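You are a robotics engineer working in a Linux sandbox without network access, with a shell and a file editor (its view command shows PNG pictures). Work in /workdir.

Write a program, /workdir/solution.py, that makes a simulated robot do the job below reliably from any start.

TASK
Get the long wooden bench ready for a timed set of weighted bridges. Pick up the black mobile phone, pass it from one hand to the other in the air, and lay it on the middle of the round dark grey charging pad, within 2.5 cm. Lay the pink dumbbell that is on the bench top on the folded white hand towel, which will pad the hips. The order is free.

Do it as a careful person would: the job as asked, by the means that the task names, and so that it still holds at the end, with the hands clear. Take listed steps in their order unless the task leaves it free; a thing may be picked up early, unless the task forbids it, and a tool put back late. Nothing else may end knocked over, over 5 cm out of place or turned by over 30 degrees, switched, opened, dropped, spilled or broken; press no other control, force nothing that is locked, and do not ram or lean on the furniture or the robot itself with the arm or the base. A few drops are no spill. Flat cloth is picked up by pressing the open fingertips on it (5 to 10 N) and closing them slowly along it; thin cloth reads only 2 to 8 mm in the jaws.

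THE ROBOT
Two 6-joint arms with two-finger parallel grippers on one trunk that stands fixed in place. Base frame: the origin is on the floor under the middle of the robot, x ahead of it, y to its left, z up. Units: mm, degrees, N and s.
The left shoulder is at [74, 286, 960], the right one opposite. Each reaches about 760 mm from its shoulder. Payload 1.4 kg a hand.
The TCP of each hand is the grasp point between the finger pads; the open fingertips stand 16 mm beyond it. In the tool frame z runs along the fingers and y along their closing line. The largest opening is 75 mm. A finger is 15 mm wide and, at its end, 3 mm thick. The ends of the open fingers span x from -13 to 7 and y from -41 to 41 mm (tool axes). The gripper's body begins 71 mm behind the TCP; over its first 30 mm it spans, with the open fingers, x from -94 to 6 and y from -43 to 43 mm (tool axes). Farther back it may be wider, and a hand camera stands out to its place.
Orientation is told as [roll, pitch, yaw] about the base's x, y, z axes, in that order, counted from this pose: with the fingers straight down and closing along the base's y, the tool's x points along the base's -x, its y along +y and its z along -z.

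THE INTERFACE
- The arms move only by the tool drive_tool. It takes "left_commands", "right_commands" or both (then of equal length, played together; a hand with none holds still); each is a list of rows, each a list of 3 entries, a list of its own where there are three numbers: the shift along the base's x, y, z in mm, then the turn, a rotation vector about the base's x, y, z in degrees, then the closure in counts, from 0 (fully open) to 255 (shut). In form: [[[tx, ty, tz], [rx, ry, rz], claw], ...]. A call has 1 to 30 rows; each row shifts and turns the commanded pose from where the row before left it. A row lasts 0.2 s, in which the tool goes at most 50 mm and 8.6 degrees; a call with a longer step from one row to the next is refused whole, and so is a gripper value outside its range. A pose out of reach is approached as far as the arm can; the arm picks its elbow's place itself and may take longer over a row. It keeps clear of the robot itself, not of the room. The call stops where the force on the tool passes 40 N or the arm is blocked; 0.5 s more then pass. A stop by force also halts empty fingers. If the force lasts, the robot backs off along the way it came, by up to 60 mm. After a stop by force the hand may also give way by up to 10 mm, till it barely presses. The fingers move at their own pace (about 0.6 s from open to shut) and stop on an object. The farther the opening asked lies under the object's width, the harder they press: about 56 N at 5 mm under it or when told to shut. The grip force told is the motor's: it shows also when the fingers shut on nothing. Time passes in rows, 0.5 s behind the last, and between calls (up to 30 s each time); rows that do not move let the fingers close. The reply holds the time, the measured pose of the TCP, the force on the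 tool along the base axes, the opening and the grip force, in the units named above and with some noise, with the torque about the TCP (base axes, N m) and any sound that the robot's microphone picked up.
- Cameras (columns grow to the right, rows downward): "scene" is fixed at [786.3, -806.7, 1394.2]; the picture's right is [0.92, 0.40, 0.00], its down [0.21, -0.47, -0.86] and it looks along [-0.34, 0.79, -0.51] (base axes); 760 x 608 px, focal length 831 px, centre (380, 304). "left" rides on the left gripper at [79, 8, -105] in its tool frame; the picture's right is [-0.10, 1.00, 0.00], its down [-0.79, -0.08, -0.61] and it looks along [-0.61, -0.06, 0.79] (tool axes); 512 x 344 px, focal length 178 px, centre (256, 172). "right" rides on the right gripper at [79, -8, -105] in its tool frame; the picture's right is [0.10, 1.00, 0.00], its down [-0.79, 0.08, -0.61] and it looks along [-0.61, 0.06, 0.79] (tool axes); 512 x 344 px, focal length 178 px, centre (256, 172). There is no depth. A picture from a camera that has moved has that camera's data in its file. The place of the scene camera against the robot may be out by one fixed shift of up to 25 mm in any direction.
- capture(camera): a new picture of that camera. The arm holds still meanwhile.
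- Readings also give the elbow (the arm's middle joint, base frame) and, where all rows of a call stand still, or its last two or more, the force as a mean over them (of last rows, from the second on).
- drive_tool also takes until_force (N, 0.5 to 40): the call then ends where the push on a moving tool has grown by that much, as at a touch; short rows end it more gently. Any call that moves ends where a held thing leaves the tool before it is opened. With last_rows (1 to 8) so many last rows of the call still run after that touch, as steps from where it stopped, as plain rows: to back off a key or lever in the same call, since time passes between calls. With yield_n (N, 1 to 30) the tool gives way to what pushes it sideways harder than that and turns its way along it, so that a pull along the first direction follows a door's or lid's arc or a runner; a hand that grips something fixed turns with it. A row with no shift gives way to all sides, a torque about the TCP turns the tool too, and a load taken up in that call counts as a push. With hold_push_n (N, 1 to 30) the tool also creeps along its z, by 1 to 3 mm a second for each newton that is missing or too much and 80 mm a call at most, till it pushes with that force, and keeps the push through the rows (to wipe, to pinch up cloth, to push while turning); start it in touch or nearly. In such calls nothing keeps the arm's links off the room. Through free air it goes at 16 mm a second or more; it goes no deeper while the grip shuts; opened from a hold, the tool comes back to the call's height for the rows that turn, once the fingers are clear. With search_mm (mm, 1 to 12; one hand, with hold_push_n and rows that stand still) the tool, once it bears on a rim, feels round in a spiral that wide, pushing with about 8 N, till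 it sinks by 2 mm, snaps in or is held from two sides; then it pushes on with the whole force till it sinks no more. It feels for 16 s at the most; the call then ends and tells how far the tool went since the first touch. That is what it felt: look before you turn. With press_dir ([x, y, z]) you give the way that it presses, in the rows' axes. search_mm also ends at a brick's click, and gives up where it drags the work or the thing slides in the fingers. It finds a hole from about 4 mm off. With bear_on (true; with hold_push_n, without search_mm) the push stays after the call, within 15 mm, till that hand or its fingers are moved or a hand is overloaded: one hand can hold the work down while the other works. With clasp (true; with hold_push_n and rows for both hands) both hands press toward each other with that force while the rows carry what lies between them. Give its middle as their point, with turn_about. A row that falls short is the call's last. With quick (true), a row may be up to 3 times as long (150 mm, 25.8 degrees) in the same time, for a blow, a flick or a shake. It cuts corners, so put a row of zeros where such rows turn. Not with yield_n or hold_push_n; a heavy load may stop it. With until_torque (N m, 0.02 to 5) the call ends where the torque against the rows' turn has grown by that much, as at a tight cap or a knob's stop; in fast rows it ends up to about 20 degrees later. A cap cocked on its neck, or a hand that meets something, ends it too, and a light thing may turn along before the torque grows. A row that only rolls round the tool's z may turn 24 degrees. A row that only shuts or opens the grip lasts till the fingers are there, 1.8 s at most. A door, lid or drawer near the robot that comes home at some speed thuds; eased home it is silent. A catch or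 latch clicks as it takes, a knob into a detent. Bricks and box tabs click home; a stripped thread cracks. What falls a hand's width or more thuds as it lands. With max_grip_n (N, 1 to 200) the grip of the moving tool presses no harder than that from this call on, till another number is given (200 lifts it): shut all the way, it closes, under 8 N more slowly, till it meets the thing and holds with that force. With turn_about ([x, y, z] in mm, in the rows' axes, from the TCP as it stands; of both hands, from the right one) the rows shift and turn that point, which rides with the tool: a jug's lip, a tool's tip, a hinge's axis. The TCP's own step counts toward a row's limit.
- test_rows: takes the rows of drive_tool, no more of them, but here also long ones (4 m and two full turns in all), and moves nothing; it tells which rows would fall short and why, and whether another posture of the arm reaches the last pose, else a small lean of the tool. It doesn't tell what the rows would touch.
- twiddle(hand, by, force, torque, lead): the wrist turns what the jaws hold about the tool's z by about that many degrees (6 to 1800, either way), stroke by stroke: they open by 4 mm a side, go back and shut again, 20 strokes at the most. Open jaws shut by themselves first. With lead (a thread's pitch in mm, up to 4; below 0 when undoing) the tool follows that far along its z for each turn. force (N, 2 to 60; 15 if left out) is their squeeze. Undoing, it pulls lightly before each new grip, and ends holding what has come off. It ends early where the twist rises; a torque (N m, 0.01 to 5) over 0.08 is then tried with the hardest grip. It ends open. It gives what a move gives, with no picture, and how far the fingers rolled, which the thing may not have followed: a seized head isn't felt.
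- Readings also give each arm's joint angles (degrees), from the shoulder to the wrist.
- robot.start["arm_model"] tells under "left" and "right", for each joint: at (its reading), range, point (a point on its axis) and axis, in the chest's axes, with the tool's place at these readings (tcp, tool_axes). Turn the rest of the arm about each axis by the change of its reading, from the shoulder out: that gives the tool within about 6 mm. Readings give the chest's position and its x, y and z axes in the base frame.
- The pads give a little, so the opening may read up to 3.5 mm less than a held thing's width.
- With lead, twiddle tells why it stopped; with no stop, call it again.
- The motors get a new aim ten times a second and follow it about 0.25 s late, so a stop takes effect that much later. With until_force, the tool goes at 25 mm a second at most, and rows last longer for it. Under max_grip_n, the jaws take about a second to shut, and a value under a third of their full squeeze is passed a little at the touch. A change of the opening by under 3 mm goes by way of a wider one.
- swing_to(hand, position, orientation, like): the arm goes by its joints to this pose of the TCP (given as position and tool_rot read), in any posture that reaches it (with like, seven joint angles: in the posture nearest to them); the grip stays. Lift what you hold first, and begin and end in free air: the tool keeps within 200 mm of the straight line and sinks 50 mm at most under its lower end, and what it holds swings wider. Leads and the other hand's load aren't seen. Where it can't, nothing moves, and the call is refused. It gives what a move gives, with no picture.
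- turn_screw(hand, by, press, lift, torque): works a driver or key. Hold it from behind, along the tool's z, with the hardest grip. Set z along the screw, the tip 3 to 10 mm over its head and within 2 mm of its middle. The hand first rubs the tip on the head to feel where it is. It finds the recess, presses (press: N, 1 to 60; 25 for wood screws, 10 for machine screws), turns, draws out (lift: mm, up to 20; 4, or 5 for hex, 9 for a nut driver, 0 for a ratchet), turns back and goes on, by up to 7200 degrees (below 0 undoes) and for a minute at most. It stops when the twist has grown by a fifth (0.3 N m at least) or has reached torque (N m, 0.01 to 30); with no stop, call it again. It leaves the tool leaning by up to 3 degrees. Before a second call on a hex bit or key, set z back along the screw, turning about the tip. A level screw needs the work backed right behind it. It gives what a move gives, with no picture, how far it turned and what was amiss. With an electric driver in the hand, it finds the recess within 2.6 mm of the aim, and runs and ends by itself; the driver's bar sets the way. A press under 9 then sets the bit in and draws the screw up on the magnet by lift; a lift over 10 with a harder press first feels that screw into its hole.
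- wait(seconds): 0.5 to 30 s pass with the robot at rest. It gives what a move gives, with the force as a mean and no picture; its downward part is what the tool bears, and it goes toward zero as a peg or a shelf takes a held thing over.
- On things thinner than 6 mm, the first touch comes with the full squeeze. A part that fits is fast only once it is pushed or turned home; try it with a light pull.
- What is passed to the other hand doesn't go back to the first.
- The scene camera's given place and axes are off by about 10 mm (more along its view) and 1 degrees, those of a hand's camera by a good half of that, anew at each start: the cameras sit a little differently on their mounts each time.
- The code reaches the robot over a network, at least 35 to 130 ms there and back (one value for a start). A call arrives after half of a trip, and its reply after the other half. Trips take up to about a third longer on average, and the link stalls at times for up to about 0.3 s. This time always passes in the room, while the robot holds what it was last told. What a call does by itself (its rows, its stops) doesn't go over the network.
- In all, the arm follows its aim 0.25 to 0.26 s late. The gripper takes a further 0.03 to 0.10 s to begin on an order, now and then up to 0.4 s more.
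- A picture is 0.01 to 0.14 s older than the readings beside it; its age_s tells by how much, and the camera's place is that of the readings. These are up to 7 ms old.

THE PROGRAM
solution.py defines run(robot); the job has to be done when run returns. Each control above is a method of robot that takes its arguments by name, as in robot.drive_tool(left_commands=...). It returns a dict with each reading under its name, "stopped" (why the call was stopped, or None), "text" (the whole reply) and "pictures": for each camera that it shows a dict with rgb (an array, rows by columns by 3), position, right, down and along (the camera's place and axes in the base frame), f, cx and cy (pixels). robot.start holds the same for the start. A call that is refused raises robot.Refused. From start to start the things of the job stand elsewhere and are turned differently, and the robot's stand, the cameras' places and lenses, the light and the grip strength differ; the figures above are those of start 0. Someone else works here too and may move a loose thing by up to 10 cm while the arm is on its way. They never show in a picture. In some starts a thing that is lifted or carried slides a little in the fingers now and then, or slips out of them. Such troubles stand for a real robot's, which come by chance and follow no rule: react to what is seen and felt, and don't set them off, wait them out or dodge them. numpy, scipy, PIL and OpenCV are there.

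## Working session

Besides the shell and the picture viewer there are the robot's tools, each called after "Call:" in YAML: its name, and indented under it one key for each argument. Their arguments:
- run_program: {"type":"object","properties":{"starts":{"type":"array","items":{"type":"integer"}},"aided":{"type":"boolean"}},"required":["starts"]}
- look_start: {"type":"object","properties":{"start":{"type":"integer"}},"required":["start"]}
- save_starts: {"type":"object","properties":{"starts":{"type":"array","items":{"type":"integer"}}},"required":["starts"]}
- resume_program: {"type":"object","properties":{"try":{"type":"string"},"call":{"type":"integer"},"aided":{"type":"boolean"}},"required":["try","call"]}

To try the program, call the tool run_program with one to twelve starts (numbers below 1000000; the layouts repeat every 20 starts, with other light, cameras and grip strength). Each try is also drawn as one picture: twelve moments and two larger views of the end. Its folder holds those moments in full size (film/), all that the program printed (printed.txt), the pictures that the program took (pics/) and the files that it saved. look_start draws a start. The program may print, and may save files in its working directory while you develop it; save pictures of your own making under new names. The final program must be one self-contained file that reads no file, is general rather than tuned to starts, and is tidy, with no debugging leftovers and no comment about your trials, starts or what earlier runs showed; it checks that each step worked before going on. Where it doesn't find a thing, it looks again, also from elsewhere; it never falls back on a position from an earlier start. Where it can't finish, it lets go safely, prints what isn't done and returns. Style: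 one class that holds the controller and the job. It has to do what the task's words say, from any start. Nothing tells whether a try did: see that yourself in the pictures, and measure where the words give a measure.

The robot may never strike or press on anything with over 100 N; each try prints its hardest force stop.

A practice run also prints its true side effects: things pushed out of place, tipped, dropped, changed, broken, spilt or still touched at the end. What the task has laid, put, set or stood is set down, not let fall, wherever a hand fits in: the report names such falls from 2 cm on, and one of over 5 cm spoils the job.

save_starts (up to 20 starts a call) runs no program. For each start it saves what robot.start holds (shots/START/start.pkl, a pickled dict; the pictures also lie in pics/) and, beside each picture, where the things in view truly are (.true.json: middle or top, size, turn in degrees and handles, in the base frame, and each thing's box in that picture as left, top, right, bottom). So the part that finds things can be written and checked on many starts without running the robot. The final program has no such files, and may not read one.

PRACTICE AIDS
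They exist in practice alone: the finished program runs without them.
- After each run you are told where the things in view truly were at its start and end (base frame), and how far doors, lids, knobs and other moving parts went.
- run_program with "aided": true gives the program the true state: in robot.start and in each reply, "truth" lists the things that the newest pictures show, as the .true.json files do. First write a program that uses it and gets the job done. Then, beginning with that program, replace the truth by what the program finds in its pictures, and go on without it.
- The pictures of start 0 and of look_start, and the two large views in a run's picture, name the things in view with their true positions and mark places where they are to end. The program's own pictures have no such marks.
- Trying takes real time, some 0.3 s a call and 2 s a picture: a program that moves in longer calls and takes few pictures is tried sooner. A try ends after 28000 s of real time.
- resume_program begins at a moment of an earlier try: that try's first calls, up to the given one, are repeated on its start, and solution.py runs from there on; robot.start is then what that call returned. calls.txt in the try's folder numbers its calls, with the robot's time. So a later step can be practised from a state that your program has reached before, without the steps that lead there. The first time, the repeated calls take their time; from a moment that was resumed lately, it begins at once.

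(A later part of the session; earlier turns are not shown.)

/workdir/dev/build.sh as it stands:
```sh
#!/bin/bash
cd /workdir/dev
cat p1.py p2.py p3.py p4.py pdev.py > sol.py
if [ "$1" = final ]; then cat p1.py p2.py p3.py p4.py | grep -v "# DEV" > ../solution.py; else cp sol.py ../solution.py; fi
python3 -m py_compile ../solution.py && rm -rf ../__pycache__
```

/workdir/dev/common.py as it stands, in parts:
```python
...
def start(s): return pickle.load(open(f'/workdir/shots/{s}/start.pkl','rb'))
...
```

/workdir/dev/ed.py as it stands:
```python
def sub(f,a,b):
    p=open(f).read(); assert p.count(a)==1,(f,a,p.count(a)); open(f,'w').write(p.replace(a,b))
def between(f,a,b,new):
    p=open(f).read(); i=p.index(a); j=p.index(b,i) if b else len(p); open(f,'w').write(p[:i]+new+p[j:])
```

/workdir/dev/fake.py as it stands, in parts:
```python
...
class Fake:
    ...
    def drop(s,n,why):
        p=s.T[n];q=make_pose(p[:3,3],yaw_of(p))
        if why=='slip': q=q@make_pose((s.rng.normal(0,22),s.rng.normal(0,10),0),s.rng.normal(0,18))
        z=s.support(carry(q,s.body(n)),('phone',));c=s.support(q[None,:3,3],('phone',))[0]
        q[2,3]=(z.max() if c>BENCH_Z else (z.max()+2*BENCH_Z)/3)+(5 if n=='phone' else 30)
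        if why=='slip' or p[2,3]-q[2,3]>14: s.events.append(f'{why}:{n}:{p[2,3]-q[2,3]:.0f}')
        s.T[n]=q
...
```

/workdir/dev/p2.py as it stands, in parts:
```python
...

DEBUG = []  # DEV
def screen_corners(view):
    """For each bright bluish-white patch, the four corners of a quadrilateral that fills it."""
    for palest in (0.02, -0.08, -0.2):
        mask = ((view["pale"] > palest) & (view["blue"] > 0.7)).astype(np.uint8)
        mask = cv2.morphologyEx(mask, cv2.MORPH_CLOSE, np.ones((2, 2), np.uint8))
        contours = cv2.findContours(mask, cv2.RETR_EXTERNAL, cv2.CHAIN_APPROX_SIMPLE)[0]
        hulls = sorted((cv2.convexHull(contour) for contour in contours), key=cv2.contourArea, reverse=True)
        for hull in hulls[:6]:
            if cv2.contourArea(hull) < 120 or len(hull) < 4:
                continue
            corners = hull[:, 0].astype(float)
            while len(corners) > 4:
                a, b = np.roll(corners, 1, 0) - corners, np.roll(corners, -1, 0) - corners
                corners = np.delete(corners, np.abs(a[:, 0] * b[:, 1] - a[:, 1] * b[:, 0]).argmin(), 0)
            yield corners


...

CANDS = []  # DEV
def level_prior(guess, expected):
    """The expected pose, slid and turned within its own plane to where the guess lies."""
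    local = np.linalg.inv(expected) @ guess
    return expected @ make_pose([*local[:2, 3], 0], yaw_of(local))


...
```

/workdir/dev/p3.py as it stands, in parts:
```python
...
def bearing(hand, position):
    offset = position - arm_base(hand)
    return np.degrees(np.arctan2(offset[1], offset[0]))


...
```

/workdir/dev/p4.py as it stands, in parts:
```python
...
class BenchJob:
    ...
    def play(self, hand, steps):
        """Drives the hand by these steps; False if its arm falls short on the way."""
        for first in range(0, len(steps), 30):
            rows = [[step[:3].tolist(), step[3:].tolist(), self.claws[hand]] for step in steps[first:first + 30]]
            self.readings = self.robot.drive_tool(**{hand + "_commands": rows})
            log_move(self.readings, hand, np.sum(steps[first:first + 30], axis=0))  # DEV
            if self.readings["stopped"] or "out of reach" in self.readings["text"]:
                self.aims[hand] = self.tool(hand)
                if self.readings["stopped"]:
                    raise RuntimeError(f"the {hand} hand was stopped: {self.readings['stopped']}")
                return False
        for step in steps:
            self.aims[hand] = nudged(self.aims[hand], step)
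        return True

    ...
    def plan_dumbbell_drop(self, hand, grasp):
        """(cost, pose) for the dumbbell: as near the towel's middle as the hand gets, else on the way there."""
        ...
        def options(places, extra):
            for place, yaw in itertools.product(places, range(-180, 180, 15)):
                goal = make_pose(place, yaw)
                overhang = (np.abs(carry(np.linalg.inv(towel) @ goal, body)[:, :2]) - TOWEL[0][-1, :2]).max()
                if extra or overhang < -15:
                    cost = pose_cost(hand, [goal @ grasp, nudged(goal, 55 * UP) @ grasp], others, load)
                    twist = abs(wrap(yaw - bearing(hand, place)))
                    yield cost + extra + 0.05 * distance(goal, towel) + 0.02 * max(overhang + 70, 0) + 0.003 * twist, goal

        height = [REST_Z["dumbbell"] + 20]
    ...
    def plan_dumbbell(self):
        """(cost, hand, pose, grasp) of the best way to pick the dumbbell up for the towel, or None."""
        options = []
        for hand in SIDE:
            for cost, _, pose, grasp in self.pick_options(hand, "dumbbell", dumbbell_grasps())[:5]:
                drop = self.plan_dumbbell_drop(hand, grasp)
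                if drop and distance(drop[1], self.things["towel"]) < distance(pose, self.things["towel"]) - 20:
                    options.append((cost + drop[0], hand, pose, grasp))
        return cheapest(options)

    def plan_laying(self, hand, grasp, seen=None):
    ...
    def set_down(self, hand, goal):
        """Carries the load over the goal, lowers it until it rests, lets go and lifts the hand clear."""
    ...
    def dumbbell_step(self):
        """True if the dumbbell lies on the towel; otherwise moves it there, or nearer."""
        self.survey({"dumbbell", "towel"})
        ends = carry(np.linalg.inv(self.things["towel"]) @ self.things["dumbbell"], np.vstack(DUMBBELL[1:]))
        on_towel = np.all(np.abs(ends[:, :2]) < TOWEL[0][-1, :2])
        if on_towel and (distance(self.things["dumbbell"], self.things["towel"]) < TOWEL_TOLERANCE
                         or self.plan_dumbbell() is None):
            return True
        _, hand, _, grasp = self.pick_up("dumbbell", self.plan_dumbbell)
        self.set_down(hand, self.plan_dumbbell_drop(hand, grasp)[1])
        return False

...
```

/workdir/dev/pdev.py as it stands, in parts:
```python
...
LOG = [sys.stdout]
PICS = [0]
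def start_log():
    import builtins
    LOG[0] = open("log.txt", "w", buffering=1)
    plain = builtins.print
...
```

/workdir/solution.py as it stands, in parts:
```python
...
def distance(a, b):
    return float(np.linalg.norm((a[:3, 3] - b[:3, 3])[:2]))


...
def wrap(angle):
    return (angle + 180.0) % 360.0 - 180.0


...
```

```bash
cd /workdir/runs; for s in 46 53 57 48; do echo == $s; grep '^plan\|^##\|^meet\|^gap\|^found\|None' 016_start$s/log.txt | cut -c1-190; done
```

```text
== 46
found #0 phone [ 321. -191.  785.    0.] dumbbell [420.   0. 810. 171.] pad [595. -19. 785.   0.] towel [524. 279. 791.   1.] timer [ 610. -262.  811.  -90.]
found #1 phone [ 321. -191.  785.    0.] dumbbell [420.   0. 810. 170.] pad [596. -20. 785.   0.] towel [524. 279. 791.   1.] timer [ 610. -262.  811.  -90.]
plan dumbbell 0.6 left [ -0.  -0.   0.   0. -20.   0.]
found #3 dumbbell [420.   0. 810. 171.]
plan dumbbell 0.5 left [ -0.  -0.   0.   0. -20.   0.]
## Trouble: the left hand was stopped: stopped in row 8 (left hand): the held thing left the tool; the commanded pose is now the measured one.
found #7 phone [ 306. -198.  785.    0.] dumbbell [401. -31. 810. 171.] pad [581. -26. 785.   0.] towel [510. 272. 791.   1.] timer [ 595. -269.  811.  -90.]
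plan dumbbell 0.2 left [ -0.  -0.   0.   0. -20.   0.]
found #9 dumbbell [401. -31. 810. 171.]
plan dumbbell 0.2 left [ -0.  -0.   0.   0. -20.   0.]
found #13 phone [ 306. -198.  785.    0.] dumbbell [507. 272. 830. 104.] pad [581. -26. 785.   0.] towel [510. 272. 791.   1.] timer [ 595. -269.  811.  -90.]
found #14 phone [ 306. -198.  785.    0.] dumbbell [507. 272. 830. 104.] pad [581. -26. 785.   0.] towel [510. 272. 791.   1.] timer [ 595. -269.  811.  -90.]
plan phone 5.3 right [48.   0.  13.7  0.  25.   0. ]
found #16
plan phone 5.6 right [48.   0.  13.7  0.  25.   0. ]
## Trouble: the phone has moved.
found #19 phone [ 315. -257.  785.    4.] dumbbell [507. 273. 830. 104.] pad [581. -26. 785.   0.] towel [509. 273. 791.   1.] timer [ 594. -268.  811.  -90.]
plan phone 5.4 right [48.   0.  13.7  0.  25.   0. ]
found #21
plan phone 5.6 right [48.   0.  13.7  0.  25.   0. ]
meeting 0.0 [ 443.2 -114.8  860. ] -84.0 [-54.    0.    9.5   0.  -39.    0. ]
gap 22.033161450286862
found #36 phone [587. -32. 795. -15.] dumbbell [509. 269. 830. 104.] pad [582. -29. 785.   0.] towel [512. 269. 791.   1.] timer [ 597. -272.  811.  -90.]
found #37 phone [587. -32. 795. -15.] dumbbell [509. 269. 830. 104.] pad [582. -29. 785.   0.] towel [512. 269. 791.   1.] timer [ 597. -272.  811.  -90.]
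found #38 phone [587. -32. 795. -15.] dumbbell [509. 269. 830. 104.] pad [582. -29. 785.   0.] towel [512. 269. 791.   1.] timer [ 597. -272.  811.  -90.]
## Done.
== 53
found #0 phone [ 343. -249.  785.    1.] dumbbell [316.  38. 810. 110.] pad [603. -31. 785.   0.] towel [532. 262. 791.   1.] timer [ 615. -272.  811.  -90.]
found #1 phone [ 343. -249.  785.    1.] dumbbell [316.  38. 810. 110.] pad [603. -31. 785.   0.] towel [532. 262. 791.   1.] timer [ 615. -272.  811.  -90.]
plan dumbbell 0.4 left [ -0.  -0.   0.   0. -20.   0.]
found #3 dumbbell [316.  38. 810. 110.]
plan dumbbell 0.2 left [ -0.  -0.   0.   0. -20.   0.]
## Trouble: the left hand was stopped: stopped in row 10 (left hand): the held thing left the tool; the commanded pose is now the measured one.
found #7 phone [ 309. -242.  785.    1.] dumbbell [274.  51. 810. 112.] pad [569. -25. 785.   0.] towel [498. 269. 791.   1.] timer [ 581. -265.  811.  -90.]
plan dumbbell 0.2 left [ -0.  -0.   0.   0. -20.   0.]
found #9 dumbbell [274.  51. 810. 112.]
plan dumbbell 0.2 left [ -0.  -0.   0.   0. -20.   0.]
found #13 phone [ 309. -242.  785.    1.] dumbbell [490. 247. 830. 100.] pad [569. -25. 785.   0.] towel [499. 269. 791.   1.] timer [ 582. -265.  811.  -90.]
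found #14 phone [ 309. -242.  785.    1.] dumbbell [490. 247. 830. 100.] pad [569. -25. 785.   0.] towel [499. 269. 791.   1.] timer [ 582. -265.  811.  -90.]
plan phone 5.3 right [48.   0.  13.7  0.  25.   0. ]
found #16 phone [ 307. -242.  785.   -0.]
plan phone 5.6 right [48.   0.  13.7  0.  25.   0. ]
## Trouble: the phone has slipped out of the right hand.
## Trouble while clearing up: the left hand was stopped: stopped in row 2 (right hand): the held thing left the tool; the commanded pose is now the measured one.
found #22 phone [ 330. -240.  785.   15.] dumbbell [495. 245. 830. 100.] pad [574. -27. 785.   0.] towel [503. 267. 791.   1.] timer [ 586. -267.  811.  -90.]
plan phone 7.8 right [-10.    0.   12.5   0.  -15.    0. ]
found #24 phone [ 329. -241.  785.   15.]
plan phone 6.8 right [48.   0.  13.7  0.  25.   0. ]
meeting 0.1 [ 453.4 -115.   860. ] -84.0 [-54.    0.    9.5   0.  -39.    0. ]
gap 24.28376508944242
found #41 phone [588. -44. 795.  -6.] dumbbell [504. 235. 830. 100.] pad [584. -37. 785.   0.] towel [513. 257. 791.   1.] timer [ 596. -277.  811.  -90.]
found #42 phone [588. -44. 795.  -6.] dumbbell [504. 235. 830. 100.] pad [584. -37. 785.   0.] towel [513. 257. 791.   1.] timer [ 596. -277.  811.  -90.]
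found #43 phone [588. -44. 795.  -6.] dumbbell [504. 235. 830. 100.] pad [584. -37. 785.   0.] towel [513. 257. 791.   1.] timer [ 596. -277.  811.  -90.]
## Done.
== 57
found #0 phone [441. 245. 785.  45.] dumbbell [315. 262. 810.  47.] pad [545. 440. 785.   0.] towel [280. 603. 791.  46.] timer [729. 274. 811. -45.]
found #1 phone [441. 245. 785.  45.] dumbbell [314. 262. 810.  48.] pad [545. 440. 785.   0.] towel [280. 603. 791.  46.] timer [729. 274. 811. -45.]
plan dumbbell 0.2 left [ -0.  -0.   0.   0. -20.   0.]
found #3 dumbbell [315. 262. 810.  47.]
plan dumbbell 0.2 left [ -0.  -0.   0.   0. -20.   0.]
found #7 phone [443. 228. 785.  45.] dumbbell [304. 558. 830. 118.] pad [547. 424. 785.   0.] towel [281. 587. 791.  45.] timer [731. 258. 811. -45.]
found #8 phone [443. 228. 785.  45.] dumbbell [304. 558. 830. 118.] pad [547. 424. 785.   0.] towel [281. 586. 791.  45.] timer [731. 258. 811. -45.]
plan phone 2.7 right [-52.    0.   12.1   0.  -44.    0. ]
found #10 phone [443. 228. 785.  45.]
plan phone 2.8 right [-52.    0.   12.1   0.  -44.    0. ]
## Trouble: the phone has moved.
found #13 phone [384. 208. 785.  44.] dumbbell [296. 561. 830. 118.] pad [539. 427. 785.   0.] towel [273. 589. 791.  45.] timer [723. 261. 811. -45.]
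plan phone 4.4 right [-50.    0.   12.8   0.  -32.    0. ]
found #15 phone [384. 208. 785.  44.]
plan phone 4.2 right [-50.    0.   12.8   0.  -32.    0. ]
## Trouble: the phone has slipped out of the right hand.
## Trouble while clearing up: the left hand was stopped: stopped in row 1 (right hand): the held thing left the tool; the commanded pose is now the measured one.
found #21 phone [368. 190. 785.  41.] dumbbell [299. 560. 830. 118.] pad [542. 427. 785.   0.] towel [276. 589. 791.  45.] timer [727. 261. 811. -45.]
plan phone 1.6 right [-50.    0.   12.8   0.  -32.    0. ]
found #23 phone [368. 190. 785.  41.]
plan phone 1.4 right [-50.    0.   12.8   0.  -32.    0. ]
meeting 1.5 [367.8 189.2 860. ] 96.00000000000001 [-54.    0.    9.5   0.  -39.    0. ]
gap 20.21185282559491
found #38 phone [ 548.  434.  795. -155.] dumbbell [300. 568. 830. 118.] pad [544. 436. 785.   0.] towel [277. 596. 791.  45.] timer [727. 268. 811. -45.]
found #39 phone [ 548.  434.  795. -155.] dumbbell [300. 568. 830. 118.] pad [544. 435. 785.   0.] towel [277. 596. 791.  45.] timer [727. 268. 811. -45.]
found #40 phone [ 548.  434.  795. -155.] dumbbell [300. 568. 830. 118.] pad [544. 436. 785.   0.] towel [277. 596. 791.  45.] timer [727. 268. 811. -45.]
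## Done.
== 48
found #0 phone [ 301. -122.  785.    0.] dumbbell [335.  36. 810. 100.] pad [588. -49. 785.   0.] towel [516. 252. 791.   0.] timer [ 597. -288.  811.  -95.]
found #1 phone [ 301. -122.  785.    0.] dumbbell [335.  36. 810. 100.] pad [589. -49. 785.   0.] towel [516. 251. 791.   0.] timer [ 607. -286.  811.  -85.]
plan dumbbell 1.4 left [ -0.  -0.   0.   0. -20.   0.]
found #3 dumbbell [335.  37. 810. 100.]
plan dumbbell 1.5 left [ -0.  -0.   0.   0. -20.   0.]
found #7 phone [ 295. -108.  785.    1.] dumbbell [514. 254. 830. 104.] pad [582. -36. 785.   0.] towel [510. 265. 791.   0.] timer [ 591. -274.  811.  -95.]
found #8 phone [ 295. -108.  785.    1.] dumbbell [514. 254. 830. 104.] pad [582. -36. 785.   0.] towel [510. 265. 791.   0.] timer [ 601. -272.  811.  -85.]
plan phone 6.2 right [48.   0.  13.7  0.  25.   0. ]
found #10 phone [ 295. -108.  785.    1.]
plan phone 7.9 right [-10.    0.   12.5   0.  -15.    0. ]
## Trouble: the right hand was stopped: stopped in row 10 (right hand): the held thing left the tool; the commanded pose is now the measured one.
found #16 phone [ 295. -113.  785.   -2.] dumbbell [518. 251. 830. 104.] pad [587. -38. 785.   0.] towel [514. 262. 791.   0.] timer [ 596. -277.  811.  -95.]
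plan phone 5.6 right [48.   0.  13.7  0.  25.   0. ]
found #18 phone [ 295. -113.  785.   -2.]
plan phone 8.1 right [ 0.  0. 11.  0. -0.  0.]
found #26 phone [ 320. -128.  785.   78.] dumbbell [517. 252. 830. 104.] pad [585. -37. 785.   0.] towel [513. 263. 791.   0.] timer [ 594. -276.  811.  -95.]
plan phone 0.2 right [-50.    0.   12.8   0.  -32.    0. ]
found #28 phone [ 320. -128.  785.   78.]
plan phone 0.2 right [-50.    0.   12.8   0.  -32.    0. ]
meeting 0.1 [425.6 -56.8 860. ] 84.0 [-54.    0.    9.5   0.  -39.    0. ]
gap 32.024213598774885
found #43 phone [586. -36. 795. 170.] dumbbell [516. 255. 830. 104.] pad [584. -37. 785.   0.] towel [512. 266. 791.   0.] timer [ 603. -272.  811.  -85.]
found #44 phone [586. -36. 795. 170.] dumbbell [516. 255. 830. 104.] pad [587. -36. 785.   0.] towel [512. 266. 791.   0.] timer [ 593. -273.  811.  -95.]
found #45 phone [586. -36. 795. 170.] dumbbell [516. 255. 830. 104.] pad [585. -37. 785.   0.] towel [512. 266. 791.   0.] timer [ 593. -273.  811.  -95.]
## Done.
```

View /workdir/runs/016_start53/film.png

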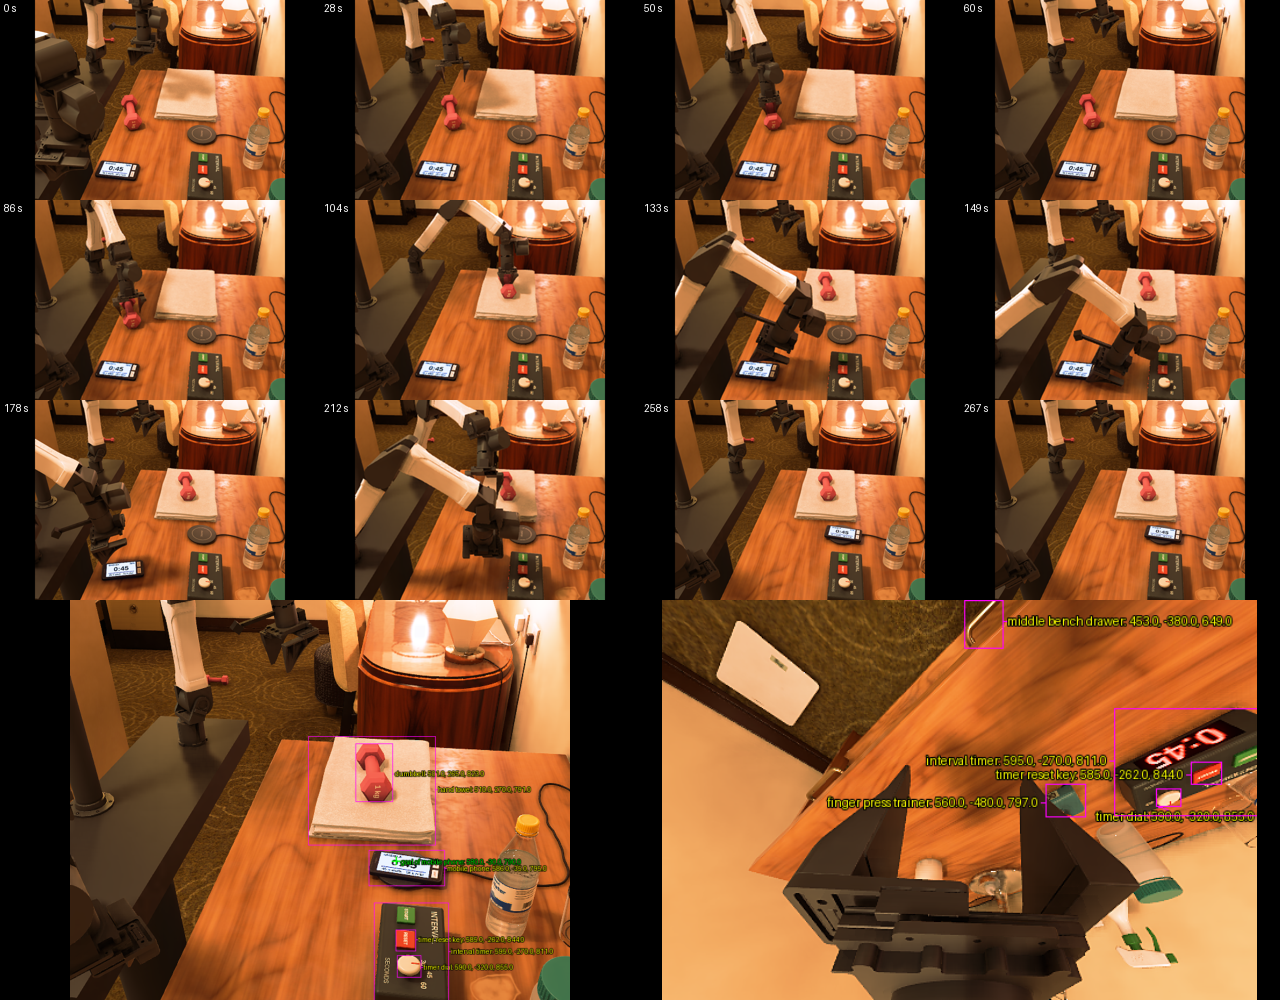

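```bash
cd /workdir/dev; cp p2.py p3.py p4.py old/ 2>/dev/null; python3 - <<'E'
from ed import sub
sub('p4.py','''                    raise RuntimeError(f"the {hand} hand was stopped: {self.readings['stopped']}")''','''                    raise RuntimeError(self.readings["stopped"])''')
sub('p4.py','''                    twist = abs(wrap(yaw - bearing(hand, place)))
                    yield cost + extra + 0.05 * distance(goal, towel) + 0.02 * max(overhang + 70, 0) + 0.003 * twist, goal
''','''                    cost += extra + 0.05 * distance(goal, towel) + 0.02 * max(overhang + 70, 0)
                    yield cost + 0.003 * abs(wrap(yaw - bearing(hand, place))), goal
''')
sub('p4.py','''        self.set_down(hand, self.plan_dumbbell_drop(hand, grasp)[1])
''','''        drop = self.plan_dumbbell_drop(hand, grasp)
        if drop is None:
            raise RuntimeError(f"the {hand} hand can't get the dumbbell onto the towel")
        self.set_down(hand, drop[1])
''')
sub('p2.py','''DEBUG = []  # DEV
def screen_corners''','''def screen_corners''')
sub('p2.py','''CANDS = []  # DEV
def level_prior''','''def level_prior''')
sub('pdev.py','''PICS = [0]
''','''PICS = [0]
DEBUG = []
CANDS = []
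''')
E
./build.sh final; awk 'length>120{print FILENAME": "FNR": "length}' ../solution.py; wc -l ../solution.py; python3 -m pyflakes ../solution.py 2>&1 | head; python3 -m pycodestyle --max-line-length=120 ../solution.py 2>&1 | head; python3 - <<'E'
import re,ast
s=open('/workdir/solution.py').read();t=ast.parse(s)
names=[n.name for n in ast.walk(t) if isinstance(n,(ast.FunctionDef,ast.ClassDef))]+[x.id for n in t.body if isinstance(n,ast.Assign) for tg in n.targets for x in ast.walk(tg) if isinstance(x,ast.Name)]
print([n for n in names if len(re.findall(r'\b'+n+r'\b',s))<2])
print(repr(s[-120:]))
for m in re.finditer(r'\n\n\n\n|[^\n]\n\n?(def |class |# ----)',s): print(s[:m.start()].count('\n')+1,repr(s[m.start()-20:m.end()+20]))
E
./build.sh
```

```text
1232 ../solution.py
python3.13: No module named pyflakes
python3.13: No module named pycodestyle
['__init__']
'       print("Not done: " + "; ".join(undone) + "." if undone else "Done.")\n\n\ndef run(robot):\n    BenchJob(robot).run()\n'
19 '--------------- poses\n\ndef make_pose(position=('
74 'ists of convex parts)\n\ndef ring(radius, count):'
130 '------------ pictures\n\ndef make_view(picture, p'
550 'ip(poses, lifts)][1:]\n\n# ------------------------'
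```

```bash
cd /workdir/dev; sed -i '1i\\' p4.py; head -4 p4.py; ./build.sh; cat res.py | head -30
```

```text
# ---------------------------------------------------------------- the job

import sys,glob,re,os
for f in sorted(glob.glob(f'/workdir/runs/{sys.argv[1]}*'),key=lambda f:int(f.split('start')[-1])):
    L=open(f+'/log.txt').read().split('\n')
    print(os.path.basename(f),'|'.join(l[3:] for l in L if l.startswith('##')), '| reach:',sum('out of reach' in l for l in L),'| last',[l for l in L if l.startswith('found')][-1][:120])
```

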